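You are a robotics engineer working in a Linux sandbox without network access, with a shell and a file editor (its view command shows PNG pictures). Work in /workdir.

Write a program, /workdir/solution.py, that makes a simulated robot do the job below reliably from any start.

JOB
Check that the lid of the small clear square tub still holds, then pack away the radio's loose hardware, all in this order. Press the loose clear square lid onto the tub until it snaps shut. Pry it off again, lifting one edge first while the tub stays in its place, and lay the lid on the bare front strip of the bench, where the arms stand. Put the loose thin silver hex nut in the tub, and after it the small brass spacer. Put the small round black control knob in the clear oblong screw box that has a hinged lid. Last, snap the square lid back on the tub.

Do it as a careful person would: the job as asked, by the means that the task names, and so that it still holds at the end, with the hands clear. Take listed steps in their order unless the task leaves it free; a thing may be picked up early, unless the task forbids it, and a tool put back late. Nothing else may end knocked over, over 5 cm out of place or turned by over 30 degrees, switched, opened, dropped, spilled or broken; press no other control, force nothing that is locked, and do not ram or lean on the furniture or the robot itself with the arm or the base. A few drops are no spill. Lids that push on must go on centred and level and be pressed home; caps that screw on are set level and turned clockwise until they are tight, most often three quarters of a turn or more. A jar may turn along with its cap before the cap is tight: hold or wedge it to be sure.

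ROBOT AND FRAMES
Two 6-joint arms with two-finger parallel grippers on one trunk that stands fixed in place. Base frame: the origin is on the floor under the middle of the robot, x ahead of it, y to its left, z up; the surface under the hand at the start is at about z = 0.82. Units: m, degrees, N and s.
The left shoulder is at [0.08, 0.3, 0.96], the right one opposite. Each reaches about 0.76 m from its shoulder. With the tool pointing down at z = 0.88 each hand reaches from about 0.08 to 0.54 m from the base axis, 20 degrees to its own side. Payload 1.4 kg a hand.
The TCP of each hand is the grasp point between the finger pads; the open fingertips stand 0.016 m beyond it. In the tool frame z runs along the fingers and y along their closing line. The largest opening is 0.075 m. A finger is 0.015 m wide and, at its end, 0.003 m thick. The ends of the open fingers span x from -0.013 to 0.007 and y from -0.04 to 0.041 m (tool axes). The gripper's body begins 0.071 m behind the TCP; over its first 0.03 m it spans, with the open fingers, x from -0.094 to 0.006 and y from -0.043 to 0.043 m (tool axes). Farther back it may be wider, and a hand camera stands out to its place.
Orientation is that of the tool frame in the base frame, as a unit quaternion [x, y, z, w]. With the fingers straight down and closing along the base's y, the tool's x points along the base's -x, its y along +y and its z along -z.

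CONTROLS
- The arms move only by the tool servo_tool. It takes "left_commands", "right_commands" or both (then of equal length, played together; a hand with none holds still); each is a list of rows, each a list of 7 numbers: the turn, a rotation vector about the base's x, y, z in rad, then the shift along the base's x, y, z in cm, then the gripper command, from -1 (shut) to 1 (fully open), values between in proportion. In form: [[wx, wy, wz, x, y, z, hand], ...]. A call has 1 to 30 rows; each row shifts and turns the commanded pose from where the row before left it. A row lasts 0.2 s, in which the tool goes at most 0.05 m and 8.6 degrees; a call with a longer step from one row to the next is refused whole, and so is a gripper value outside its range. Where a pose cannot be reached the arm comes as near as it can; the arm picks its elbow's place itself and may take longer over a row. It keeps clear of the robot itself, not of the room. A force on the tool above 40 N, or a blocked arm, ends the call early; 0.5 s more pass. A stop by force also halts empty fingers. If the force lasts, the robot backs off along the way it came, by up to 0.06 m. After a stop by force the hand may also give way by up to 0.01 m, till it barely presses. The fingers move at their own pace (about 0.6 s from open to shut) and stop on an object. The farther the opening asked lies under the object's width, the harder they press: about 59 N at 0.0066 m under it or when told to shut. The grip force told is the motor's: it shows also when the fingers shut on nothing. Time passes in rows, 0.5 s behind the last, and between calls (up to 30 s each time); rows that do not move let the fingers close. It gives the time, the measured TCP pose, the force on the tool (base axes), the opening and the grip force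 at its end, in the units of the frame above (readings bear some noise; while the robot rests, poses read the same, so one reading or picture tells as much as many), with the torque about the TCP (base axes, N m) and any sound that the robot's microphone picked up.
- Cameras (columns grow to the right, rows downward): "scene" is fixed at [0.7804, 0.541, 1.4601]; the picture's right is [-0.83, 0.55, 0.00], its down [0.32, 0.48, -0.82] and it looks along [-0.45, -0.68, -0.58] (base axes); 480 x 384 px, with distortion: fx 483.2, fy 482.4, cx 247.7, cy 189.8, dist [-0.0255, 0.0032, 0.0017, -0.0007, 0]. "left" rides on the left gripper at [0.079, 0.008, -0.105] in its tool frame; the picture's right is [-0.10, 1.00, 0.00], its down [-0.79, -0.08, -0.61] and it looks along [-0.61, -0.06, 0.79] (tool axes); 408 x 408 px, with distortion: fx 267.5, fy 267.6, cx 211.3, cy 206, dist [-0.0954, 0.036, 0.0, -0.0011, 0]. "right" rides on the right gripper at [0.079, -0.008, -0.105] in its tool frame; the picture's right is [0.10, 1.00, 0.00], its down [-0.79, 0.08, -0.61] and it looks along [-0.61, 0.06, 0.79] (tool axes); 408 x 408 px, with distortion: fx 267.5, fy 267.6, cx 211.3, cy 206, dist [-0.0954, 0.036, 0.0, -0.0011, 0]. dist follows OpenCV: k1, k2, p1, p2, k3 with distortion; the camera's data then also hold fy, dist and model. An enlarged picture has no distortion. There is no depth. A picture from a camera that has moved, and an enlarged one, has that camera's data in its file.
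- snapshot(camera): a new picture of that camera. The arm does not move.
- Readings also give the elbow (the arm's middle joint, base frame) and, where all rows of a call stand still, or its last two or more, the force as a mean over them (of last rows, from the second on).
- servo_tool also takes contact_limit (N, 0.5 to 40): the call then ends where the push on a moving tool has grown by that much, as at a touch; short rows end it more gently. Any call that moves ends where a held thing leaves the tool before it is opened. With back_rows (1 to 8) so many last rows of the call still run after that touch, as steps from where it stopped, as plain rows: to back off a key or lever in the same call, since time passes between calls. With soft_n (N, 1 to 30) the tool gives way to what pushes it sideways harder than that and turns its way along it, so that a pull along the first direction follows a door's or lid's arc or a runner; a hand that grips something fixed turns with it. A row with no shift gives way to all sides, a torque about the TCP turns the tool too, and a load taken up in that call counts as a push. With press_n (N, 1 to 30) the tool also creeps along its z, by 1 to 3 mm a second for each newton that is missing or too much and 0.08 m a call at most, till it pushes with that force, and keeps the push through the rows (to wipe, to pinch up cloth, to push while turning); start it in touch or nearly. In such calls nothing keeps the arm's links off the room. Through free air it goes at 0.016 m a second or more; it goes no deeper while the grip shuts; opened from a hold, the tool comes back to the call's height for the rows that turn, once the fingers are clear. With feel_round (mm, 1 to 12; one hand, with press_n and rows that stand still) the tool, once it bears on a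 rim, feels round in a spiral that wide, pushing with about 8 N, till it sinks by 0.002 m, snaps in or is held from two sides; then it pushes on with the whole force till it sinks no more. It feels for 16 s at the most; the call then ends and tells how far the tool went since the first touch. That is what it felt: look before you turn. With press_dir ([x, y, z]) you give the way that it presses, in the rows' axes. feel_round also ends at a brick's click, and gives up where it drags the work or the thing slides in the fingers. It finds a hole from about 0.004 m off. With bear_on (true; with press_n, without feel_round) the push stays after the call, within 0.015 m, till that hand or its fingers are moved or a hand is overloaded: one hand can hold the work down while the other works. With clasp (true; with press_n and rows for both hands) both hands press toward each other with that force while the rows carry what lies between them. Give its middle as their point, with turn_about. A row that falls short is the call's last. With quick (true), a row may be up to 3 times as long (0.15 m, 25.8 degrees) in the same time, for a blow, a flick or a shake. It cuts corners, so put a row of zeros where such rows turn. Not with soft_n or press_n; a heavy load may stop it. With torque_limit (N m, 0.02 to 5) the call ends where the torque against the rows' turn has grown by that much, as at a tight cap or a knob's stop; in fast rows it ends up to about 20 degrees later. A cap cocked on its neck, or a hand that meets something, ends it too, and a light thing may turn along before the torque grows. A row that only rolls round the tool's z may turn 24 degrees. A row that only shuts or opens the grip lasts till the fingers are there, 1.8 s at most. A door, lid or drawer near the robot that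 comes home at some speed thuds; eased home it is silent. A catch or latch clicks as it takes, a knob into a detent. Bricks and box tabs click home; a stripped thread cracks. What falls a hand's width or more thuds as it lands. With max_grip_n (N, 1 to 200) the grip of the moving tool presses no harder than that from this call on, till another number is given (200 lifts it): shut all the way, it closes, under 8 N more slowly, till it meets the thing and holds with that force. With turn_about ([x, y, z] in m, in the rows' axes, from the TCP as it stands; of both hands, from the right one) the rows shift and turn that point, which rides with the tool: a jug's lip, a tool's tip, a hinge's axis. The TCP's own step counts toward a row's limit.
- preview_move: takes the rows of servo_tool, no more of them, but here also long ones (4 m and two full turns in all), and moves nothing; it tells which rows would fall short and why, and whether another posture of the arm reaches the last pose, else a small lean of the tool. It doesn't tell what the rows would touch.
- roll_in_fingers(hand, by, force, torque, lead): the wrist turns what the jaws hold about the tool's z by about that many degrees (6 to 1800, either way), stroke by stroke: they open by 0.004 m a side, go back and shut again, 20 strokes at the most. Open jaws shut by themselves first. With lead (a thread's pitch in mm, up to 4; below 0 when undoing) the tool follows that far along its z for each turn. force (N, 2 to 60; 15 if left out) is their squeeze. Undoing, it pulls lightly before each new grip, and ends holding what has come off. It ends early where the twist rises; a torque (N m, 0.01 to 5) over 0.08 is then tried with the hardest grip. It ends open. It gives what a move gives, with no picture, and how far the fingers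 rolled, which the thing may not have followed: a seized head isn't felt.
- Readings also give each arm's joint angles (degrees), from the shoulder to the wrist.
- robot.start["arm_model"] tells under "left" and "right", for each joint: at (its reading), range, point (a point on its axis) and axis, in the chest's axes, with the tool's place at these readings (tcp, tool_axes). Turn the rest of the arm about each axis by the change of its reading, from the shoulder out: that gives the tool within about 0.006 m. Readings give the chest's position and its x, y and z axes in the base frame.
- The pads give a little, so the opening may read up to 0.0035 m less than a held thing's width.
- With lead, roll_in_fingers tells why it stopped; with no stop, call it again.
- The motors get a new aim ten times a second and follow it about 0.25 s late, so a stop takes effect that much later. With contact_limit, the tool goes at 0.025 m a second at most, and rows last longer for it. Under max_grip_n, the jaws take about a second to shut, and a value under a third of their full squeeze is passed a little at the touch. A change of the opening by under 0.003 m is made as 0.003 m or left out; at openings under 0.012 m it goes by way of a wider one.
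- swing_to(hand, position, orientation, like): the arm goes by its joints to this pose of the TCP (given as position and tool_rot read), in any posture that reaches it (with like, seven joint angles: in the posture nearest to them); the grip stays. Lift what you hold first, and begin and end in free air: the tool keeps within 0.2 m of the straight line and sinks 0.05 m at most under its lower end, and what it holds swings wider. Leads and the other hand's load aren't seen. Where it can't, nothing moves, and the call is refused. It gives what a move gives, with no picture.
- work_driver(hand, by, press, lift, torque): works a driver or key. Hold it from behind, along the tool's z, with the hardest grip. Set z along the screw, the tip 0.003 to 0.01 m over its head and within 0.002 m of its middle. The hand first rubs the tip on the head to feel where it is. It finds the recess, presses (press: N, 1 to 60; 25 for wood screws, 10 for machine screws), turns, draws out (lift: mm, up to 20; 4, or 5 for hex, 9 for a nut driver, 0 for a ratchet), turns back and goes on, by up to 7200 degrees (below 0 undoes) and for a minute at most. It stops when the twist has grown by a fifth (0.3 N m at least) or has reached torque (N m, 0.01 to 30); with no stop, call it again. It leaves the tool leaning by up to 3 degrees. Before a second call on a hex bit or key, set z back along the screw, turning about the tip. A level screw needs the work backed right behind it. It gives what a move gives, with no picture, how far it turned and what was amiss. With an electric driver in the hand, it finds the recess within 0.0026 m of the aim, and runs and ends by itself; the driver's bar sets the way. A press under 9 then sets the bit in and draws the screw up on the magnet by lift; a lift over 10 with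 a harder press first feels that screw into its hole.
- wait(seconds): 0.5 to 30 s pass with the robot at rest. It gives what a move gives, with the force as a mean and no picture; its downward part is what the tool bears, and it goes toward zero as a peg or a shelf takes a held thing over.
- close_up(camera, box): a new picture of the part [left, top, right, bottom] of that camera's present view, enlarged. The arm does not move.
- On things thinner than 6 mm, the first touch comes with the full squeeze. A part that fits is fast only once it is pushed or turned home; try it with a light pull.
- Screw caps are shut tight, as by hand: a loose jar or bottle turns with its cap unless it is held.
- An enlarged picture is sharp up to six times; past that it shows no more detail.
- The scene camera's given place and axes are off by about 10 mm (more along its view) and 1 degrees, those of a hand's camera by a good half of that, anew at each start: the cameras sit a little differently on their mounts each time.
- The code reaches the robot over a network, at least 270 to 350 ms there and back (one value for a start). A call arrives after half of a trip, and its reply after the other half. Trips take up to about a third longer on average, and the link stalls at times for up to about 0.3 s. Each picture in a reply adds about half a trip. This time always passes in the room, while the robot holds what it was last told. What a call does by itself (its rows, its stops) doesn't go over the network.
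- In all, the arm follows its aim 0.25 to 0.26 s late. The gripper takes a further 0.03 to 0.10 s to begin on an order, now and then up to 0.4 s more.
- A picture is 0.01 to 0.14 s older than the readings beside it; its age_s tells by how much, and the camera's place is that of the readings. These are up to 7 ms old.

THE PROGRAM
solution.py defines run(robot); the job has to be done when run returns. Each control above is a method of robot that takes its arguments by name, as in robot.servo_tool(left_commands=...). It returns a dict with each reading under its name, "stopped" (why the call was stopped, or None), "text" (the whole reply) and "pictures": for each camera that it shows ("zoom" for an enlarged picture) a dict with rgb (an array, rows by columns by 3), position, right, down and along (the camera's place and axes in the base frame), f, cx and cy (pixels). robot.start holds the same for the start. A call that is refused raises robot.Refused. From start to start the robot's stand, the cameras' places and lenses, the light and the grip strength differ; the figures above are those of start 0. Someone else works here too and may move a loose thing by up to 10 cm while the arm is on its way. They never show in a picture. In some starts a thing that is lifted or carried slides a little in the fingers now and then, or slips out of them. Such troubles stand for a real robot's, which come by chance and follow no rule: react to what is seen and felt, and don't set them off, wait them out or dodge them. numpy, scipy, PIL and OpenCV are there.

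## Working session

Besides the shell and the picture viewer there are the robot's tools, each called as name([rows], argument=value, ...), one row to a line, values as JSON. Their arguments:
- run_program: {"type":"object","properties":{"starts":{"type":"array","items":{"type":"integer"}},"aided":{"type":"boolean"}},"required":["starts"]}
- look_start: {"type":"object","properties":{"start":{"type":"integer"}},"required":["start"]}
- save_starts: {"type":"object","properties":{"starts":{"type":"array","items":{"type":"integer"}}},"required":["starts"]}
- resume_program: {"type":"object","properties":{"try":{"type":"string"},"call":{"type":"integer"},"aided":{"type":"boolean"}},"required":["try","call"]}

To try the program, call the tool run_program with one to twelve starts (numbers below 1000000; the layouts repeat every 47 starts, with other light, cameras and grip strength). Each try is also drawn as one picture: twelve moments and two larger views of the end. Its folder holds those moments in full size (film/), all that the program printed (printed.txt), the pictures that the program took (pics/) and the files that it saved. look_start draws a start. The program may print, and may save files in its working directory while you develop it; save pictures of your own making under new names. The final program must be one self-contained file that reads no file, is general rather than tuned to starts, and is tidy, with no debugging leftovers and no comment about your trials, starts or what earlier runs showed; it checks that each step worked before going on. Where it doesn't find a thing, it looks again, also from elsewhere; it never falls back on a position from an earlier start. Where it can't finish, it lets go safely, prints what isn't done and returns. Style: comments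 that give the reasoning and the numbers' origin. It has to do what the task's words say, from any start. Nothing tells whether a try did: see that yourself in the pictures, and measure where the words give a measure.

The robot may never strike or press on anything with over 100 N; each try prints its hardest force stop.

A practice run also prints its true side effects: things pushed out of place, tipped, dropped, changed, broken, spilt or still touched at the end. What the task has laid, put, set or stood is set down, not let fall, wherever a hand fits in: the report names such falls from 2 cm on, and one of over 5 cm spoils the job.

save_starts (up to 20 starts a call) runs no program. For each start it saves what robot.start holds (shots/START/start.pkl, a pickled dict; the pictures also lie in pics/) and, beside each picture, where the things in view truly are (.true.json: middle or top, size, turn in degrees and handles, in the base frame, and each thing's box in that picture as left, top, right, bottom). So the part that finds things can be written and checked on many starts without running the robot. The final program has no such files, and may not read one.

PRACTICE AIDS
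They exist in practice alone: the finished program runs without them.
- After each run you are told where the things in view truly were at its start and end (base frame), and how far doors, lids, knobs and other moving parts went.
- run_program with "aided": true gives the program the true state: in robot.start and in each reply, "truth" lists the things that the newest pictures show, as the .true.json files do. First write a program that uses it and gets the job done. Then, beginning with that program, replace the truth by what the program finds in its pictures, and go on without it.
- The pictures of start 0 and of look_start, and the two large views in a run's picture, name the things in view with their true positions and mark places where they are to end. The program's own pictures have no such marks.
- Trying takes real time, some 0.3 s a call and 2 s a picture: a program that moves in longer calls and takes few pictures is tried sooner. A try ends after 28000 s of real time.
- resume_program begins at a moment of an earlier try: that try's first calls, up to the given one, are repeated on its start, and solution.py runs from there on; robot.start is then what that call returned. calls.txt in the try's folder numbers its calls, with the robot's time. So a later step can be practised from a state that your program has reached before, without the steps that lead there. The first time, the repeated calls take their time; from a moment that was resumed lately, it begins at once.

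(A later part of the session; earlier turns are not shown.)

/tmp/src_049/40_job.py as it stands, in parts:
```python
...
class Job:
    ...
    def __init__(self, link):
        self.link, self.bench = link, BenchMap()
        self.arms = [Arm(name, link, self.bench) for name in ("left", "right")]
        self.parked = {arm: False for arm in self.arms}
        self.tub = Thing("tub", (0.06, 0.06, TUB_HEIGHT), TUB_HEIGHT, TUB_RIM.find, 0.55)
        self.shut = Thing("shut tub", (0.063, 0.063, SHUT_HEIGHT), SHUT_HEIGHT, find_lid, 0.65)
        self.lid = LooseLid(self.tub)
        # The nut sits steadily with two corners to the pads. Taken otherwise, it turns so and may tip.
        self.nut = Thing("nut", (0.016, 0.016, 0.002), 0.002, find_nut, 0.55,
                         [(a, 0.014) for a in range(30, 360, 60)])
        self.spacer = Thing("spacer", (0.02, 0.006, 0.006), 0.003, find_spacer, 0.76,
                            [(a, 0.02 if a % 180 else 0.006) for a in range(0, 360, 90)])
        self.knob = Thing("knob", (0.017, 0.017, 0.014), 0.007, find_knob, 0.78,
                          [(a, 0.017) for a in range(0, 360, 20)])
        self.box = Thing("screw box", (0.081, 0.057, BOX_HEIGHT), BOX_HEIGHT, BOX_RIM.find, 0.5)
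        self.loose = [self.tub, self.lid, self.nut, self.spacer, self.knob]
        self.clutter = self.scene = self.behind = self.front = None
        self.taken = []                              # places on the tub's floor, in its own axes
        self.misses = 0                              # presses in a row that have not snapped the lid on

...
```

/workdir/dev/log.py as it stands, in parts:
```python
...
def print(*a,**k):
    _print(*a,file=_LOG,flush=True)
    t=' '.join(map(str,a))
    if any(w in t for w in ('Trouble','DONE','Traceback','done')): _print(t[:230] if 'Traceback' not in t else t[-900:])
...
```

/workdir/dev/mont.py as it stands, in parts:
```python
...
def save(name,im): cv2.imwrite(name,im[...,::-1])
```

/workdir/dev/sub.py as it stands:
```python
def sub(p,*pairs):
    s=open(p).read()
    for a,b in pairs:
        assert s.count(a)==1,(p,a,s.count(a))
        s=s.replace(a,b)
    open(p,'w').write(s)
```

```bash
cd /workdir && python3 - <<'EOF'
import sys; sys.path.insert(0,'dev')
from sub import sub
sub('src/40_job.py',("BOX_RIM.find, 0.5)","BOX_RIM.find, 0.4)"))
from PIL import Image
im=Image.open('runs/051_start910011/film.png'); print(im.size); im.crop((0,0,1280,600)).save('/tmp/f.png')
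EOF
./mk.sh final; sed -n '/def lay_down/,/def measure_lid/p' src/40_job.py; sed -n '/^        if above < 0:/,/def lay_down/p' src/40_job.py
```

```text
(1280, 1000)
    def lay_down(self, arm):
        """Lay what a hand holds on a free place of the bench's bare front strip."""
        load, (here, axes) = arm.load, arm.pose()
        yaw, options = heading(axes @ load.axes[:, 0]), []
        for back, y, swing in product((0.085, 0.11), np.arange(-0.24, 0.25, 0.04), (0, -20, 20)):
            foot = np.array([self.front + back, y, BENCH])
            p, R = load.pose_for(foot + UP * 0.001, yaw + swing)
            p = p + UP * max(0, pinch(foot + UP * 0.001, R)[2] - p[2])       # the tips may stand out below it
            # 0.08 m from all else leaves room for the open fingers, and for two hands at the tub.
            free = min(self.clearance(np.array([foot + UP * 0.002])) / 0.08, 1)
            score = self.rate(arm, p, R, OPEN) + 2 * free - np.linalg.norm(p - here) - 8 * back - 0.003 * abs(swing)
            options.append((score, p, R))
        _, p, R = max(options, key=lambda option: option[0])
        self.travel(arm, arm.reach(p + UP * 0.015, R))
        arm.look()
        arm.move(p, R, pace=0.005, once=True)
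        self.release(arm, arm.gap() + 0.012)
        arm.move(p + UP * HOVER, R)

    def let_go(self):
        """Bring both hands to rest, empty and clear of everything, from whatever they were doing."""
        for arm in self.arms:
            if arm.wound.any():
                play({arm: arm.unwinding()})
            if arm.load and arm.load.thing is self.lid and self.snapped:
                self.release(arm, OPEN)
            elif arm.load and arm.gap() < arm.load.thing.size[1] * 0.9 - 0.003:
                self.release(arm, 0.012)
            elif not arm.load and arm.opening == 0:
                arm.grip(min(arm.gap() + 0.012, OPEN))
        for arm in sorted(self.arms, key=lambda arm: bool(arm.load)):
            if arm.load:
                self.lay_down(arm)
            self.park(arm)
            arm.grip(OPEN)

    # ---- the steps

    def take_lid(self, goals):
        """Leaning by about 25 degrees, the hand's camera sees the whole lid between the fingers."""
        return self.pick(self.lid, (25, 15, 35), goals, force=40)

    def lid_rating(self, arm, lean):
        """How well a hand at this lean could bring the lid to the tub."""
        point = self.tub.foot + UP * TUB_HEIGHT
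        return max(self.rate(arm, pinch(point, R), R, OPEN, [self.tub])
                   for R in (tool_axes(self.tub.seen.yaw + yaw, lean) for yaw in range(0, 360, 90)))

    def way_into_tub(self, arm, lean):
        """The best rating, and the hand's axes, for reaching into the tub. Square to its walls, the
        fingers have most room. More lean gives more reach; 20 degrees more dip a part's end by 3 mm."""
        options = []
        for yaw, more in product(range(0, 360, 15), (0, 10, 20)):
            R = tool_axes(self.tub.seen.yaw + yaw, lean + more)
            rating = self.rate(arm, pinch(self.tub.foot + UP * 0.004, R), R, 0.025, [self.tub])
            options.append((rating - abs(nearest_angle(yaw, 0, 90)) / 60 - more / 200, R))
        return max(options, key=lambda option: option[0])

    def over_tub(self, arm, lean):
        """Bring a hand over the tub, wherever that now stands. Returns the hand's axes."""
        for _ in range(TRIES):
            R = self.way_into_tub(arm, lean)[1]
            self.travel(arm, arm.reach(hover(self.tub.foot, R), R))
            if self.still_there(arm, self.tub):
                return R
        raise Failed("the tub cannot be made out from close by")

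    def seen_in_tub(self, arm, part, lean):
        """Look for a part in the tub, and if it is not there, elsewhere. Tells whether it is in the tub."""
        arm.grip(OPEN)
        self.over_tub(arm, lean)
        seen = part.spot(arm.zoom(arm.look(), self.tub.foot, 0.04), self.tub.foot, 0.025)
        if seen.score > 0.75 * part.sure:            # there is no clutter in there to mistake for it
            part.seen = seen
        else:
            self.find(part)
        return self.tub.holds(part.foot)

    def place_in_tub(self, R, gap):
        """The TCP for letting go over the tub's floor: fingers clear of the walls, parts apart."""
        axes, options = self.tub.seen.axes(), []
        for offset in product(np.arange(-0.012, 0.013, 0.003), repeat=2):
            # The floor is 1 mm thick and the hand comes to rest within 1.5 mm: 2 mm of fall are left.
            p = pinch(self.tub.foot + axes[:, :2] @ offset + UP * 0.0035, R)
            points = (hand_points(gap) @ R.T + p - self.tub.foot) @ axes
            free = 0.029 - np.abs(points[points[:, 2] < TUB_HEIGHT + 0.003, :2]).max()
            apart = min(np.linalg.norm(np.subtract(offset, other)) for other in self.taken or [(0, 0)])
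            options.append((3 * min(free, 0.006) + apart, p))
        return max(options, key=lambda option: option[0])[1]

    def close_tub(self):
        """Take the lid and press it on the tub till it snaps."""
        if not self.snapped:
            arm = self.take_lid(self.lid_rating)
            for _ in range(3):
                # Two misses point to an error of sight, which would repeat: then try 1 mm aside, all round.
                self.press_on(arm, about("z", 135 * self.misses)[:, 0] * 0.001 * (self.misses > 1))
                self.misses = 0 if self.snapped else self.misses + 1
                if self.snapped:
                    break
            else:
                raise Failed("the lid does not snap on")
            self.release(arm, OPEN)
            R = arm.pose()[1]
            arm.move(hover(self.tub.foot + UP * TUB_HEIGHT, R, 0.035), R)
            self.still_there(arm, self.shut)

    def measure_lid(self, arm):
        if above < 0:
            arm.move(pinch(thing.foot + UP * above, R), R, pace=0.003, once=True)
        arm.grip(0.0, max_grip_n=force)
        if not width - 0.0035 < arm.gap() < width + 0.004:
            raise Failed(f"the fingers have not caught the {thing.name}")
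        arm.load = Load(thing, arm, thing.foot, thing.seen.axes())
        arm.load.foot[1] = 0                         # the closing fingers centre it
        return arm

    def lay_down(self, arm):
```

View /tmp/f.png

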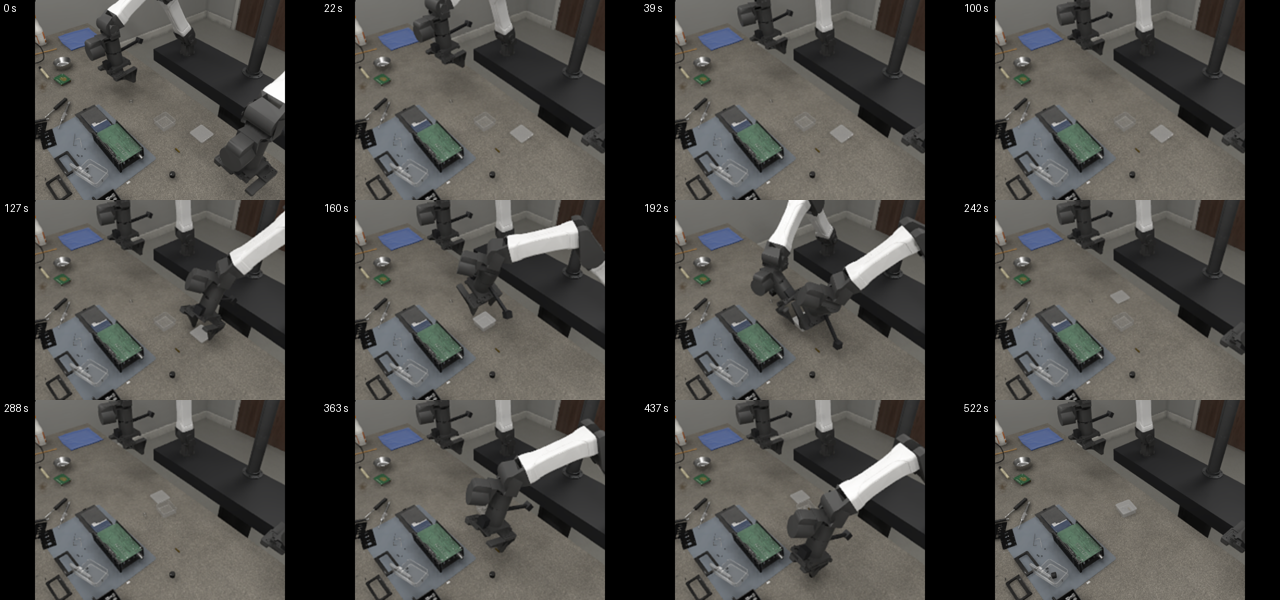

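run_program(starts=[910010,507,47,44,513,431,494,506,470,485,475,426], aided=false)

```text
start 910010: the program ran to its end; ended at 424 s after 235 calls; force stops 0; side effects: none; picture: runs/058_start910010/film.png
truly, at the start (base frame, m): clear nut tub middle [0.42, -0.04, 0.832], turned -90.0 degrees; thin hex nut middle [0.445, -0.22, 0.821], turned -90.0 degrees; brass spacer middle [0.465, 0.08, 0.823], turned -90.0 degrees; spare control knob middle [0.54, 0.14, 0.827], turned -90.0 degrees; clear screw box middle [0.723, -0.014, 0.834], turned -72.0 degrees; tester's sliding jaw middle [0.584, 0.286, 0.842], slid to -0.0 (shut 0.0, open 0.006); black AA cell middle [0.555, 0.41, 0.829], turned 2.0 degrees; cell tester middle [0.599, 0.32, 0.833], turned -90.0 degrees; purple AA cell middle [0.555, 0.43, 0.829], turned 0.0 degrees; orange AA cell middle [0.555, 0.45, 0.829], turned -2.0 degrees; blue cell tray middle [0.555, 0.46, 0.827], turned -90.0 degrees; clear tub lid middle [0.35, 0.08, 0.822], turned -90.0 degrees; red AA cell middle [0.555, 0.47, 0.829], turned 2.0 degrees; battery pack middle [0.605, -0.207, 0.829], turned -89.0 degrees; back cover middle [0.61, -0.216, 0.824], turned -89.0 degrees; blue AA cell middle [0.555, 0.49, 0.829], turned 0.0 degrees
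truly, at the end (base frame, m): clear nut tub middle [0.423, -0.044, 0.832], turned -95.0 degrees; thin hex nut middle [0.413, -0.041, 0.822], turned -122.0 degrees; brass spacer middle [0.429, -0.05, 0.824], turned -5.0 degrees; spare control knob middle [0.741, -0.021, 0.832], turned -98.0 degrees; clear screw box middle [0.723, -0.014, 0.834], turned -72.0 degrees; black AA cell middle [0.555, 0.41, 0.829], turned 2.0 degrees; purple AA cell middle [0.555, 0.43, 0.829], turned 0.0 degrees; orange AA cell middle [0.555, 0.45, 0.829], turned -2.0 degrees; blue cell tray middle [0.555, 0.46, 0.827], turned -90.0 degrees; red AA cell middle [0.555, 0.47, 0.829], turned 2.0 degrees; blue AA cell middle [0.555, 0.49, 0.829], turned 0.0 degrees; tester's sliding jaw middle [0.584, 0.286, 0.842], slid to -0.0 (shut 0.0, open 0.006); green AA cell middle [0.555, 0.51, 0.829], turned -2.0 degrees; cell tester middle [0.599, 0.32, 0.833], turned -90.0 degrees; clear tub lid middle [0.423, -0.044, 0.843], turned -95.0 degrees; battery pack middle [0.605, -0.207, 0.829], turned -89.0 degrees
truly, parts that move: tester's sliding jaw slides from 0 (shut) to 6 (open) mm: -0 at the start, -0 to -0 on the way, -0 at the end; clear screw box lid turns from 0 (shut) to 175 (open) degrees: 95 at the start, 95 to 95 on the way, 95 at the end
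All done.

start 507: the program ran to its end; ended at 580 s after 332 calls; force stops 0; side effects: none; picture: runs/058_start507/film.png
truly, at the start (base frame, m): clear nut tub middle [0.47, -0.04, 0.832], turned -90.0 degrees; thin hex nut middle [0.495, -0.22, 0.821], turned -90.0 degrees; brass spacer middle [0.515, 0.08, 0.823], turned -90.0 degrees; spare control knob middle [0.59, 0.14, 0.827], turned -90.0 degrees; clear screw box middle [0.773, -0.014, 0.834], turned -72.0 degrees; clear tub lid middle [0.4, 0.08, 0.822], turned -90.0 degrees; black AA cell middle [0.605, 0.41, 0.829], turned 2.0 degrees; tester's sliding jaw middle [0.634, 0.286, 0.842], slid to -0.0 (shut 0.0, open 0.006); purple AA cell middle [0.605, 0.43, 0.829], turned 0.0 degrees; cell tester middle [0.649, 0.32, 0.833], turned -90.0 degrees; orange AA cell middle [0.605, 0.45, 0.829], turned -2.0 degrees; blue cell tray middle [0.605, 0.46, 0.827], turned -90.0 degrees; red AA cell middle [0.605, 0.47, 0.829], turned 2.0 degrees; battery pack middle [0.655, -0.207, 0.829], turned -89.0 degrees; back cover middle [0.66, -0.216, 0.824], turned -89.0 degrees; blue AA cell middle [0.605, 0.49, 0.829], turned 0.0 degrees
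truly, at the end (base frame, m): clear nut tub middle [0.467, -0.047, 0.832], turned -104.0 degrees; thin hex nut middle [0.46, -0.055, 0.822], turned -38.0 degrees; brass spacer middle [0.487, -0.05, 0.824], turned -105.0 degrees; spare control knob middle [0.758, 0.002, 0.83], turned -150.0 degrees; clear screw box middle [0.773, -0.013, 0.834], turned -72.0 degrees; black AA cell middle [0.605, 0.41, 0.829], turned 2.0 degrees; purple AA cell middle [0.605, 0.43, 0.829], turned 0.0 degrees; orange AA cell middle [0.605, 0.45, 0.829], turned -2.0 degrees; blue cell tray middle [0.605, 0.46, 0.827], turned -90.0 degrees; red AA cell middle [0.605, 0.47, 0.829], turned 2.0 degrees; blue AA cell middle [0.605, 0.49, 0.829], turned 0.0 degrees; tester's sliding jaw middle [0.634, 0.286, 0.842], slid to -0.0 (shut 0.0, open 0.006); green AA cell middle [0.605, 0.51, 0.829], turned -2.0 degrees; clear tub lid middle [0.467, -0.047, 0.843], turned -103.0 degrees; cell tester middle [0.649, 0.32, 0.833], turned -90.0 degrees; battery pack middle [0.655, -0.207, 0.829], turned -89.0 degrees
truly, parts that move: tester's sliding jaw slides from 0 (shut) to 6 (open) mm: -0 at the start, -0 to -0 on the way, -0 at the end; clear screw box lid turns from 0 (shut) to 175 (open) degrees: 95 at the start, 95 to 95 on the way, 95 at the end
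Trouble while trying to pry the lid off and lay it on the front strip: the lid does not come off.
Trouble while trying to pry the lid off and lay it on the front strip: the lid does not come off.
All done.

start 47: the program ran to its end; ended at 463 s after 243 calls; force stops 0; side effects: none; picture: runs/058_start47/film.png
truly, at the start (base frame, m): clear nut tub middle [0.37, -0.09, 0.832], turned -90.0 degrees; thin hex nut middle [0.395, -0.27, 0.821], turned -90.0 degrees; brass spacer middle [0.415, 0.03, 0.823], turned -90.0 degrees; spare control knob middle [0.49, 0.09, 0.827], turned -90.0 degrees; clear screw box middle [0.673, -0.064, 0.834], turned -72.0 degrees; black AA cell middle [0.505, 0.36, 0.829], turned 2.0 degrees; purple AA cell middle [0.505, 0.38, 0.829], turned 0.0 degrees; orange AA cell middle [0.505, 0.4, 0.829], turned -2.0 degrees; tester's sliding jaw middle [0.534, 0.236, 0.842], slid to -0.0 (shut 0.0, open 0.006); blue cell tray middle [0.505, 0.41, 0.827], turned -90.0 degrees; cell tester middle [0.549, 0.27, 0.833], turned -90.0 degrees; red AA cell middle [0.505, 0.42, 0.829], turned 2.0 degrees; battery pack middle [0.555, -0.257, 0.829], turned -89.0 degrees; back cover middle [0.56, -0.266, 0.824], turned -89.0 degrees; battery plug middle [0.527, -0.176, 0.849], turned -90.0 degrees; white battery wire middle [0.532, -0.184, 0.842]
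truly, at the end (base frame, m): clear nut tub middle [0.37, -0.096, 0.832], turned -93.0 degrees; thin hex nut middle [0.356, -0.1, 0.822], turned -121.0 degrees; brass spacer middle [0.378, -0.081, 0.824], turned -94.0 degrees; spare control knob middle [0.673, -0.069, 0.832], turned -77.0 degrees; clear screw box middle [0.673, -0.063, 0.834], turned -72.0 degrees; black AA cell middle [0.505, 0.36, 0.829], turned 2.0 degrees; purple AA cell middle [0.505, 0.38, 0.829], turned 0.0 degrees; orange AA cell middle [0.505, 0.4, 0.829], turned -2.0 degrees; red AA cell middle [0.505, 0.42, 0.829], turned 2.0 degrees; blue cell tray middle [0.505, 0.41, 0.827], turned -90.0 degrees; blue AA cell middle [0.505, 0.44, 0.829], turned 0.0 degrees; green AA cell middle [0.505, 0.46, 0.829], turned -2.0 degrees; tester's sliding jaw middle [0.534, 0.236, 0.842], slid to -0.0 (shut 0.0, open 0.006); clear tub lid middle [0.37, -0.096, 0.843], turned -94.0 degrees; cell tester middle [0.549, 0.27, 0.833], turned -90.0 degrees; battery pack middle [0.555, -0.257, 0.829], turned -89.0 degrees
truly, parts that move: tester's sliding jaw slides from 0 (shut) to 6 (open) mm: -0 at the start, -0 to -0 on the way, -0 at the end; clear screw box lid turns from 0 (shut) to 175 (open) degrees: 95 at the start, 95 to 95 on the way, 95 at the end
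All done.

start 44: the program ran to its end; ended at 452 s after 237 calls; force stops 0; side effects: none; picture: runs/058_start44/film.png
truly, at the start (base frame, m): clear nut tub middle [0.42, -0.04, 0.832], turned -90.0 degrees; brass spacer middle [0.465, 0.08, 0.823], turned -90.0 degrees; spare control knob middle [0.54, 0.14, 0.827], turned -90.0 degrees; clear screw box middle [0.723, -0.014, 0.834], turned -72.0 degrees; tester's sliding jaw middle [0.584, 0.286, 0.842], slid to -0.0 (shut 0.0, open 0.006); cell tester middle [0.599, 0.32, 0.833], turned -90.0 degrees; blue cell tray middle [0.555, 0.46, 0.827], turned -90.0 degrees; battery pack middle [0.605, -0.207, 0.829], turned -89.0 degrees; back cover middle [0.61, -0.216, 0.824], turned -89.0 degrees; red AA cell middle [0.555, 0.47, 0.829], turned 2.0 degrees; clear tub lid middle [0.35, 0.08, 0.822], turned -90.0 degrees; blue AA cell middle [0.555, 0.49, 0.829], turned 0.0 degrees; green AA cell middle [0.555, 0.51, 0.829], turned -2.0 degrees; precision screwdriver middle [0.685, -0.316, 0.825], turned -131.0 degrees; small hex driver middle [0.693, -0.372, 0.826], turned -154.0 degrees; green filter board middle [0.6, -0.53, 0.826], turned -82.0 degrees
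truly, at the end (base frame, m): clear nut tub middle [0.424, -0.043, 0.832], turned -93.0 degrees; thin hex nut middle [0.413, -0.045, 0.822], turned -122.0 degrees; brass spacer middle [0.43, -0.039, 0.824], turned -3.0 degrees; spare control knob middle [0.707, -0.013, 0.83], turned -167.0 degrees; clear screw box middle [0.723, -0.013, 0.834], turned -72.0 degrees; clear tub lid middle [0.424, -0.043, 0.843], turned -93.0 degrees; battery pack middle [0.605, -0.207, 0.829], turned -89.0 degrees; green filter board middle [0.6, -0.53, 0.826], turned -82.0 degrees; back cover middle [0.61, -0.216, 0.824], turned -89.0 degrees; steel dish middle [0.55, -0.635, 0.834], turned -90.0 degrees; small hex driver middle [0.693, -0.372, 0.826], turned -154.0 degrees; precision screwdriver middle [0.685, -0.316, 0.825], turned -131.0 degrees; flux pen middle [0.642, -0.633, 0.826], turned 0.0 degrees
truly, parts that move: tester's sliding jaw slides from 0 (shut) to 6 (open) mm: -0 at the start, -0 to -0 on the way, -0 at the end; clear screw box lid turns from 0 (shut) to 175 (open) degrees: 95 at the start, 95 to 95 on the way, 95 at the end
All done.

start 513: the program ran to its end; ended at 443 s after 244 calls; force stops 0; side effects: none; picture: runs/058_start513/film.png
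truly, at the start (base frame, m): clear nut tub middle [0.42, -0.04, 0.832], turned -90.0 degrees; thin hex nut middle [0.445, -0.22, 0.821], turned -90.0 degrees; brass spacer middle [0.465, 0.08, 0.823], turned -90.0 degrees; spare control knob middle [0.54, 0.14, 0.827], turned -90.0 degrees; clear screw box middle [0.723, -0.014, 0.834], turned -72.0 degrees; tester's sliding jaw middle [0.584, 0.286, 0.842], slid to -0.0 (shut 0.0, open 0.006); black AA cell middle [0.555, 0.41, 0.829], turned 2.0 degrees; cell tester middle [0.599, 0.32, 0.833], turned -90.0 degrees; purple AA cell middle [0.555, 0.43, 0.829], turned 0.0 degrees; orange AA cell middle [0.555, 0.45, 0.829], turned -2.0 degrees; blue cell tray middle [0.555, 0.46, 0.827], turned -90.0 degrees; clear tub lid middle [0.35, 0.08, 0.822], turned -90.0 degrees; red AA cell middle [0.555, 0.47, 0.829], turned 2.0 degrees; battery pack middle [0.605, -0.207, 0.829], turned -89.0 degrees; back cover middle [0.61, -0.216, 0.824], turned -89.0 degrees; blue AA cell middle [0.555, 0.49, 0.829], turned 0.0 degrees
truly, at the end (base frame, m): clear nut tub middle [0.421, -0.041, 0.832], turned -92.0 degrees; thin hex nut middle [0.408, -0.043, 0.822], turned -121.0 degrees; brass spacer middle [0.429, -0.036, 0.824], turned -2.0 degrees; spare control knob middle [0.718, -0.027, 0.83], turned 129.0 degrees; clear screw box middle [0.723, -0.014, 0.834], turned -72.0 degrees; black AA cell middle [0.555, 0.41, 0.829], turned 2.0 degrees; purple AA cell middle [0.555, 0.43, 0.829], turned 0.0 degrees; orange AA cell middle [0.555, 0.45, 0.829], turned -2.0 degrees; blue cell tray middle [0.555, 0.46, 0.827], turned -90.0 degrees; red AA cell middle [0.555, 0.47, 0.829], turned 2.0 degrees; blue AA cell middle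 [0.555, 0.49, 0.829], turned 0.0 degrees; tester's sliding jaw middle [0.584, 0.286, 0.842], slid to -0.0 (shut 0.0, open 0.006); green AA cell middle [0.555, 0.51, 0.829], turned -2.0 degrees; cell tester middle [0.599, 0.32, 0.833], turned -90.0 degrees; clear tub lid middle [0.421, -0.041, 0.843], turned -92.0 degrees; battery pack middle [0.605, -0.207, 0.829], turned -89.0 degrees
truly, parts that move: tester's sliding jaw slides from 0 (shut) to 6 (open) mm: -0 at the start, -0 to -0 on the way, -0 at the end; clear screw box lid turns from 0 (shut) to 175 (open) degrees: 95 at the start, 95 to 95 on the way, 95 at the end
All done.

start 431: the program ran to its end; ended at 470 s after 265 calls; force stops 0; side effects: none; picture: runs/058_start431/film.png
truly, at the start (base frame, m): clear nut tub middle [0.47, -0.04, 0.832], turned -90.0 degrees; thin hex nut middle [0.495, -0.22, 0.821], turned -90.0 degrees; brass spacer middle [0.515, 0.08, 0.823], turned -90.0 degrees; spare control knob middle [0.59, 0.14, 0.827], turned -90.0 degrees; clear screw box middle [0.773, -0.014, 0.834], turned -72.0 degrees; clear tub lid middle [0.4, 0.08, 0.822], turned -90.0 degrees; black AA cell middle [0.605, 0.41, 0.829], turned 2.0 degrees; tester's sliding jaw middle [0.634, 0.286, 0.842], slid to -0.0 (shut 0.0, open 0.006); purple AA cell middle [0.605, 0.43, 0.829], turned 0.0 degrees; cell tester middle [0.649, 0.32, 0.833], turned -90.0 degrees; orange AA cell middle [0.605, 0.45, 0.829], turned -2.0 degrees; blue cell tray middle [0.605, 0.46, 0.827], turned -90.0 degrees; red AA cell middle [0.605, 0.47, 0.829], turned 2.0 degrees; blue AA cell middle [0.605, 0.49, 0.829], turned 0.0 degrees; battery pack middle [0.655, -0.207, 0.829],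 turned -89.0 degrees; back cover middle [0.66, -0.216, 0.824], turned -89.0 degrees
truly, at the end (base frame, m): clear nut tub middle [0.469, -0.041, 0.832], turned -89.0 degrees; thin hex nut middle [0.455, -0.041, 0.822], turned -118.0 degrees; brass spacer middle [0.478, -0.04, 0.824], turned -88.0 degrees; spare control knob middle [0.776, -0.021, 0.83], turned -95.0 degrees; clear screw box middle [0.773, -0.013, 0.834], turned -72.0 degrees; black AA cell middle [0.605, 0.41, 0.829], turned 2.0 degrees; purple AA cell middle [0.605, 0.43, 0.829], turned 0.0 degrees; orange AA cell middle [0.605, 0.45, 0.829], turned -2.0 degrees; blue cell tray middle [0.605, 0.46, 0.827], turned -90.0 degrees; red AA cell middle [0.605, 0.47, 0.829], turned 2.0 degrees; blue AA cell middle [0.605, 0.49, 0.829], turned 0.0 degrees; green AA cell middle [0.605, 0.51, 0.829], turned -2.0 degrees; tester's sliding jaw middle [0.634, 0.286, 0.842], slid to -0.0 (shut 0.0, open 0.006); cell tester middle [0.649, 0.32, 0.833], turned -90.0 degrees; clear tub lid middle [0.469, -0.041, 0.843], turned -178.0 degrees; battery pack middle [0.655, -0.207, 0.829], turned -89.0 degrees
truly, parts that move: tester's sliding jaw slides from 0 (shut) to 6 (open) mm: -0 at the start, -0 to -0 on the way, -0 at the end; clear screw box lid turns from 0 (shut) to 175 (open) degrees: 95 at the start, 95 to 95 on the way, 95 at the end
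All done.

start 494: the program ran to its end; ended at 526 s after 288 calls; force stops 0; side effects: none; picture: runs/058_start494/film.png
truly, at the start (base frame, m): clear nut tub middle [0.42, -0.04, 0.832], turned -90.0 degrees; thin hex nut middle [0.445, -0.22, 0.821], turned -90.0 degrees; brass spacer middle [0.465, 0.08, 0.823], turned -90.0 degrees; spare control knob middle [0.54, 0.14, 0.827], turned -90.0 degrees; clear screw box middle [0.723, -0.014, 0.834], turned -72.0 degrees; tester's sliding jaw middle [0.584, 0.286, 0.842], slid to -0.0 (shut 0.0, open 0.006); black AA cell middle [0.555, 0.41, 0.829], turned 2.0 degrees; cell tester middle [0.599, 0.32, 0.833], turned -90.0 degrees; purple AA cell middle [0.555, 0.43, 0.829], turned 0.0 degrees; orange AA cell middle [0.555, 0.45, 0.829], turned -2.0 degrees; blue cell tray middle [0.555, 0.46, 0.827], turned -90.0 degrees; red AA cell middle [0.555, 0.47, 0.829], turned 2.0 degrees; clear tub lid middle [0.35, 0.08, 0.822], turned -90.0 degrees; battery pack middle [0.605, -0.207, 0.829], turned -89.0 degrees; back cover middle [0.61, -0.216, 0.824], turned -89.0 degrees; blue AA cell middle [0.555, 0.49, 0.829], turned 0.0 degrees
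truly, at the end (base frame, m): clear nut tub middle [0.422, -0.038, 0.832], turned -92.0 degrees; thin hex nut middle [0.414, -0.043, 0.822], turned -123.0 degrees; brass spacer middle [0.417, -0.033, 0.824], turned -2.0 degrees; spare control knob middle [0.736, -0.013, 0.832], turned -111.0 degrees; clear screw box middle [0.723, -0.014, 0.834], turned -72.0 degrees; tester's sliding jaw middle [0.584, 0.286, 0.842], slid to -0.0 (shut 0.0, open 0.006); cell tester middle [0.599, 0.32, 0.833], turned -90.0 degrees; clear tub lid middle [0.422, -0.038, 0.843], turned -94.0 degrees; battery pack middle [0.605, -0.207, 0.829], turned -89.0 degrees; back cover middle [0.61, -0.216, 0.824], turned -89.0 degrees; green filter board middle [0.6, -0.53, 0.826], turned -82.0 degrees; steel dish middle [0.55, -0.635, 0.834], turned -90.0 degrees; small hex driver middle [0.693, -0.372, 0.826], turned -154.0 degrees; precision screwdriver middle [0.685, -0.316, 0.825], turned -131.0 degrees
truly, parts that move: tester's sliding jaw slides from 0 (shut) to 6 (open) mm: -0 at the start, -0 to -0 on the way, -0 at the end; clear screw box lid turns from 0 (shut) to 175 (open) degrees: 95 at the start, 95 to 95 on the way, 95 at the end
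All done.

start 506: the program ran to its end; ended at 473 s after 250 calls; force stops 0; side effects: none; picture: runs/058_start506/film.png
truly, at the start (base frame, m): clear nut tub middle [0.42, -0.04, 0.832], turned -90.0 degrees; brass spacer middle [0.465, 0.08, 0.823], turned -90.0 degrees; spare control knob middle [0.54, 0.14, 0.827], turned -90.0 degrees; clear screw box middle [0.723, -0.014, 0.834], turned -72.0 degrees; tester's sliding jaw middle [0.584, 0.286, 0.842], slid to -0.0 (shut 0.0, open 0.006); cell tester middle [0.599, 0.32, 0.833], turned -90.0 degrees; orange AA cell middle [0.555, 0.45, 0.829], turned -2.0 degrees; clear tub lid middle [0.35, 0.08, 0.822], turned -90.0 degrees; blue cell tray middle [0.555, 0.46, 0.827], turned -90.0 degrees; battery pack middle [0.605, -0.207, 0.829], turned -89.0 degrees; back cover middle [0.61, -0.216, 0.824], turned -89.0 degrees; red AA cell middle [0.555, 0.47, 0.829], turned 2.0 degrees; blue AA cell middle [0.555, 0.49, 0.829], turned 0.0 degrees; green AA cell middle [0.555, 0.51, 0.829], turned -2.0 degrees; precision screwdriver middle [0.685, -0.316, 0.825], turned -131.0 degrees; small hex driver middle [0.693, -0.372, 0.826], turned -154.0 degrees
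truly, at the end (base frame, m): clear nut tub middle [0.422, -0.037, 0.832], turned -93.0 degrees; thin hex nut middle [0.411, -0.042, 0.822], turned -122.0 degrees; brass spacer middle [0.427, -0.028, 0.824], turned -93.0 degrees; spare control knob middle [0.734, -0.009, 0.833], turned -100.0 degrees; clear screw box middle [0.723, -0.014, 0.834], turned -72.0 degrees; tester's sliding jaw middle [0.584, 0.286, 0.842], slid to -0.0 (shut 0.0, open 0.006); cell tester middle [0.599, 0.32, 0.833], turned -90.0 degrees; clear tub lid middle [0.422, -0.037, 0.843], turned -93.0 degrees; battery pack middle [0.605, -0.207, 0.829], turned -89.0 degrees; back cover middle [0.61, -0.216, 0.824], turned -89.0 degrees; green filter board middle [0.6, -0.53, 0.826], turned -82.0 degrees; steel dish middle [0.55, -0.635, 0.834], turned -90.0 degrees; small hex driver middle [0.693, -0.372, 0.826], turned -154.0 degrees; precision screwdriver middle [0.685, -0.316, 0.825], turned -131.0 degrees
truly, parts that move: tester's sliding jaw slides from 0 (shut) to 6 (open) mm: -0 at the start, -0 to -0 on the way, -0 at the end; scale's tare key slides from 0 (shut) to 2 (open) mm: -0 at the start, -0 to -0 on the way, -0 at the end; clear screw box lid turns from 0 (shut) to 175 (open) degrees: 95 at the start, 95 to 95 on the way, 95 at the end
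All done.

start 470: the program ran to its end; ended at 449 s after 235 calls; force stops 0; side effects: none; picture: runs/058_start470/film.png
truly, at the start (base frame, m): clear nut tub middle [0.37, -0.09, 0.832], turned -90.0 degrees; thin hex nut middle [0.395, -0.27, 0.821], turned -90.0 degrees; brass spacer middle [0.415, 0.03, 0.823], turned -90.0 degrees; spare control knob middle [0.49, 0.09, 0.827], turned -90.0 degrees; clear screw box middle [0.673, -0.064, 0.834], turned -72.0 degrees; black AA cell middle [0.505, 0.36, 0.829], turned 2.0 degrees; tester's sliding jaw middle [0.534, 0.236, 0.842], slid to -0.0 (shut 0.0, open 0.006); orange AA cell middle [0.505, 0.4, 0.829], turned -2.0 degrees; cell tester middle [0.549, 0.27, 0.833], turned -90.0 degrees; blue cell tray middle [0.505, 0.41, 0.827], turned -90.0 degrees; red AA cell middle [0.505, 0.42, 0.829], turned 2.0 degrees; battery pack middle [0.555, -0.257, 0.829], turned -89.0 degrees; back cover middle [0.56, -0.266, 0.824], turned -89.0 degrees; blue AA cell middle [0.505, 0.44, 0.829], turned 0.0 degrees; green AA cell middle [0.505, 0.46, 0.829], turned -2.0 degrees; precision screwdriver middle [0.635, -0.366, 0.825], turned -131.0 degrees
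truly, at the end (base frame, m): clear nut tub middle [0.372, -0.092, 0.832], turned -92.0 degrees; thin hex nut middle [0.356, -0.094, 0.822], turned -121.0 degrees; brass spacer middle [0.377, -0.08, 0.824], turned -91.0 degrees; spare control knob middle [0.689, -0.084, 0.83], turned -43.0 degrees; clear screw box middle [0.673, -0.063, 0.834], turned -72.0 degrees; tester's sliding jaw middle [0.534, 0.236, 0.842], slid to -0.0 (shut 0.0, open 0.006); cell tester middle [0.549, 0.27, 0.833], turned -90.0 degrees; clear tub lid middle [0.372, -0.092, 0.843], turned -92.0 degrees; battery pack middle [0.555, -0.257, 0.829], turned -89.0 degrees; back cover middle [0.56, -0.266, 0.824], turned -89.0 degrees; precision screwdriver middle [0.635, -0.366, 0.825], turned -131.0 degrees; small hex driver middle [0.643, -0.422, 0.826], turned -154.0 degrees; green filter board middle [0.55, -0.58, 0.826], turned -82.0 degrees; open radio middle [0.56, -0.094, 0.845], turned -90.0 degrees; silicone work mat middle [0.618, -0.158, 0.822], turned -87.0 degrees; steel dish middle [0.5, -0.685, 0.834], turned -90.0 degrees
truly, parts that move: tester's sliding jaw slides from 0 (shut) to 6 (open) mm: -0 at the start, -0 to -0 on the way, -0 at the end; scale's tare key slides from 0 (shut) to 2 (open) mm: -0 at the start, -0 to -0 on the way, -0 at the end; clear screw box lid turns from 0 (shut) to 175 (open) degrees: 95 at the start, 95 to 95 on the way, 95 at the end
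All done.

start 485: the program ran to its end; ended at 427 s after 227 calls; force stops 0; side effects: none; picture: runs/058_start485/film.png
truly, at the start (base frame, m): clear nut tub middle [0.37, -0.09, 0.832], turned -90.0 degrees; thin hex nut middle [0.395, -0.27, 0.821], turned -90.0 degrees; brass spacer middle [0.415, 0.03, 0.823], turned -90.0 degrees; spare control knob middle [0.49, 0.09, 0.827], turned -90.0 degrees; clear screw box middle [0.673, -0.064, 0.834], turned -72.0 degrees; black AA cell middle [0.505, 0.36, 0.829], turned 2.0 degrees; purple AA cell middle [0.505, 0.38, 0.829], turned 0.0 degrees; orange AA cell middle [0.505, 0.4, 0.829], turned -2.0 degrees; tester's sliding jaw middle [0.534, 0.236, 0.842], slid to -0.0 (shut 0.0, open 0.006); blue cell tray middle [0.505, 0.41, 0.827], turned -90.0 degrees; cell tester middle [0.549, 0.27, 0.833], turned -90.0 degrees; red AA cell middle [0.505, 0.42, 0.829], turned 2.0 degrees; battery pack middle [0.555, -0.257, 0.829], turned -89.0 degrees; back cover middle [0.56, -0.266, 0.824], turned -89.0 degrees; blue AA cell middle [0.505, 0.44, 0.829], turned 0.0 degrees; green AA cell middle [0.505, 0.46, 0.829], turned -2.0 degrees
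truly, at the end (base frame, m): clear nut tub middle [0.372, -0.092, 0.832], turned -93.0 degrees; thin hex nut middle [0.357, -0.096, 0.822], turned -122.0 degrees; brass spacer middle [0.376, -0.082, 0.824], turned -92.0 degrees; spare control knob middle [0.682, -0.071, 0.832], turned -143.0 degrees; clear screw box middle [0.673, -0.064, 0.834], turned -72.0 degrees; black AA cell middle [0.505, 0.36, 0.829], turned 2.0 degrees; purple AA cell middle [0.505, 0.38, 0.829], turned 0.0 degrees; orange AA cell middle [0.505, 0.4, 0.829], turned -2.0 degrees; red AA cell middle [0.505, 0.42, 0.829], turned 2.0 degrees; blue cell tray middle [0.505, 0.41, 0.827], turned -90.0 degrees; blue AA cell middle [0.505, 0.44, 0.829], turned 0.0 degrees; green AA cell middle [0.505, 0.46, 0.829], turned -2.0 degrees; tester's sliding jaw middle [0.534, 0.236, 0.842], slid to -0.0 (shut 0.0, open 0.006); cell tester middle [0.549, 0.27, 0.833], turned -90.0 degrees; clear tub lid middle [0.372, -0.092, 0.843], turned -92.0 degrees; battery pack middle [0.555, -0.257, 0.829], turned -89.0 degrees
truly, parts that move: tester's sliding jaw slides from 0 (shut) to 6 (open) mm: -0 at the start, -0 to -0 on the way, -0 at the end; scale's tare key slides from 0 (shut) to 2 (open) mm: -0 at the start, -0 to -0 on the way, -0 at the end; clear screw box lid turns from 0 (shut) to 175 (open) degrees: 95 at the start, 95 to 95 on the way, 95 at the end
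All done.

start 475: the program ran to its end; ended at 449 s after 241 calls; force stops 0; side effects: none; picture: runs/058_start475/film.png
truly, at the start (base frame, m): clear nut tub middle [0.37, -0.09, 0.832], turned -90.0 degrees; thin hex nut middle [0.395, -0.27, 0.821], turned -90.0 degrees; brass spacer middle [0.415, 0.03, 0.823], turned -90.0 degrees; spare control knob middle [0.49, 0.09, 0.827], turned -90.0 degrees; clear screw box middle [0.673, -0.064, 0.834], turned -72.0 degrees; black AA cell middle [0.505, 0.36, 0.829], turned 2.0 degrees; tester's sliding jaw middle [0.534, 0.236, 0.842], slid to -0.0 (shut 0.0, open 0.006); cell tester middle [0.549, 0.27, 0.833], turned -90.0 degrees; blue cell tray middle [0.505, 0.41, 0.827], turned -90.0 degrees; red AA cell middle [0.505, 0.42, 0.829], turned 2.0 degrees; battery pack middle [0.555, -0.257, 0.829], turned -89.0 degrees; back cover middle [0.56, -0.266, 0.824], turned -89.0 degrees; blue AA cell middle [0.505, 0.44, 0.829], turned 0.0 degrees; green AA cell middle [0.505, 0.46, 0.829], turned -2.0 degrees; precision screwdriver middle [0.635, -0.366, 0.825], turned -131.0 degrees; open radio middle [0.56, -0.094, 0.845], turned -90.0 degrees
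truly, at the end (base frame, m): clear nut tub middle [0.371, -0.096, 0.832], turned -91.0 degrees; thin hex nut middle [0.359, -0.098, 0.822], turned -121.0 degrees; brass spacer middle [0.371, -0.086, 0.824], turned -89.0 degrees; spare control knob middle [0.681, -0.08, 0.832], turned 83.0 degrees; clear screw box middle [0.673, -0.064, 0.834], turned -72.0 degrees; tester's sliding jaw middle [0.534, 0.236, 0.842], slid to -0.0 (shut 0.0, open 0.006); clear tub lid middle [0.371, -0.096, 0.843], turned -91.0 degrees; cell tester middle [0.549, 0.27, 0.833], turned -90.0 degrees; battery pack middle [0.555, -0.257, 0.829], turned -89.0 degrees; back cover middle [0.56, -0.266, 0.824], turned -89.0 degrees; precision screwdriver middle [0.635, -0.366, 0.825], turned -131.0 degrees; small hex driver middle [0.643, -0.422, 0.826], turned -154.0 degrees; green filter board middle [0.55, -0.58, 0.826], turned -82.0 degrees; open radio middle [0.56, -0.094, 0.845], turned -90.0 degrees; silicone work mat middle [0.618, -0.158, 0.822], turned -87.0 degrees; silver hex key middle [0.653, -0.207, 0.822], turned 71.0 degrees
truly, parts that move: tester's sliding jaw slides from 0 (shut) to 6 (open) mm: -0 at the start, -0 to -0 on the way, -0 at the end; scale's tare key slides from 0 (shut) to 2 (open) mm: -0 at the start, -0 to -0 on the way, -0 at the end; clear screw box lid turns from 0 (shut) to 175 (open) degrees: 95 at the start, 95 to 95 on the way, 95 at the end
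All done.

start 426: the program ran to its end; ended at 457 s after 245 calls; force stops 0; side effects: none; picture: runs/058_start426/film.png
truly, at the start (base frame, m): clear nut tub middle [0.47, -0.04, 0.832], turned -90.0 degrees; thin hex nut middle [0.495, -0.22, 0.821], turned -90.0 degrees; brass spacer middle [0.515, 0.08, 0.823], turned -90.0 degrees; spare control knob middle [0.59, 0.14, 0.827], turned -90.0 degrees; clear screw box middle [0.773, -0.014, 0.834], turned -72.0 degrees; clear tub lid middle [0.4, 0.08, 0.822], turned -90.0 degrees; black AA cell middle [0.605, 0.41, 0.829], turned 2.0 degrees; tester's sliding jaw middle [0.634, 0.286, 0.842], slid to -0.0 (shut 0.0, open 0.006); purple AA cell middle [0.605, 0.43, 0.829], turned 0.0 degrees; cell tester middle [0.649, 0.32, 0.833], turned -90.0 degrees; orange AA cell middle [0.605, 0.45, 0.829], turned -2.0 degrees; blue cell tray middle [0.605, 0.46, 0.827], turned -90.0 degrees; red AA cell middle [0.605, 0.47, 0.829], turned 2.0 degrees; battery pack middle [0.655, -0.207, 0.829], turned -89.0 degrees; back cover middle [0.66, -0.216, 0.824], turned -89.0 degrees; blue AA cell middle [0.605, 0.49, 0.829], turned 0.0 degrees
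truly, at the end (base frame, m): clear nut tub middle [0.472, -0.045, 0.832], turned -91.0 degrees; thin hex nut middle [0.458, -0.051, 0.822], turned -122.0 degrees; brass spacer middle [0.469, -0.042, 0.824], turned 178.0 degrees; spare control knob middle [0.768, -0.041, 0.831], turned 113.0 degrees; clear screw box middle [0.773, -0.013, 0.834], turned -72.0 degrees; black AA cell middle [0.605, 0.41, 0.829], turned 2.0 degrees; purple AA cell middle [0.605, 0.43, 0.829], turned 0.0 degrees; orange AA cell middle [0.605, 0.45, 0.829], turned -2.0 degrees; blue cell tray middle [0.605, 0.46, 0.827], turned -90.0 degrees; red AA cell middle [0.605, 0.47, 0.829], turned 2.0 degrees; blue AA cell middle [0.605, 0.49, 0.829], turned 0.0 degrees; tester's sliding jaw middle [0.634, 0.286, 0.842], slid to -0.0 (shut 0.0, open 0.006); green AA cell middle [0.605, 0.51, 0.829], turned -2.0 degrees; cell tester middle [0.649, 0.32, 0.833], turned -90.0 degrees; clear tub lid middle [0.472, -0.045, 0.843], turned -91.0 degrees; battery pack middle [0.655, -0.207, 0.829], turned -89.0 degrees
truly, parts that move: tester's sliding jaw slides from 0 (shut) to 6 (open) mm: -0 at the start, -0 to -0 on the way, -0 at the end; clear screw box lid turns from 0 (shut) to 175 (open) degrees: 95 at the start, 95 to 95 on the way, 95 at the end
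All done.
```

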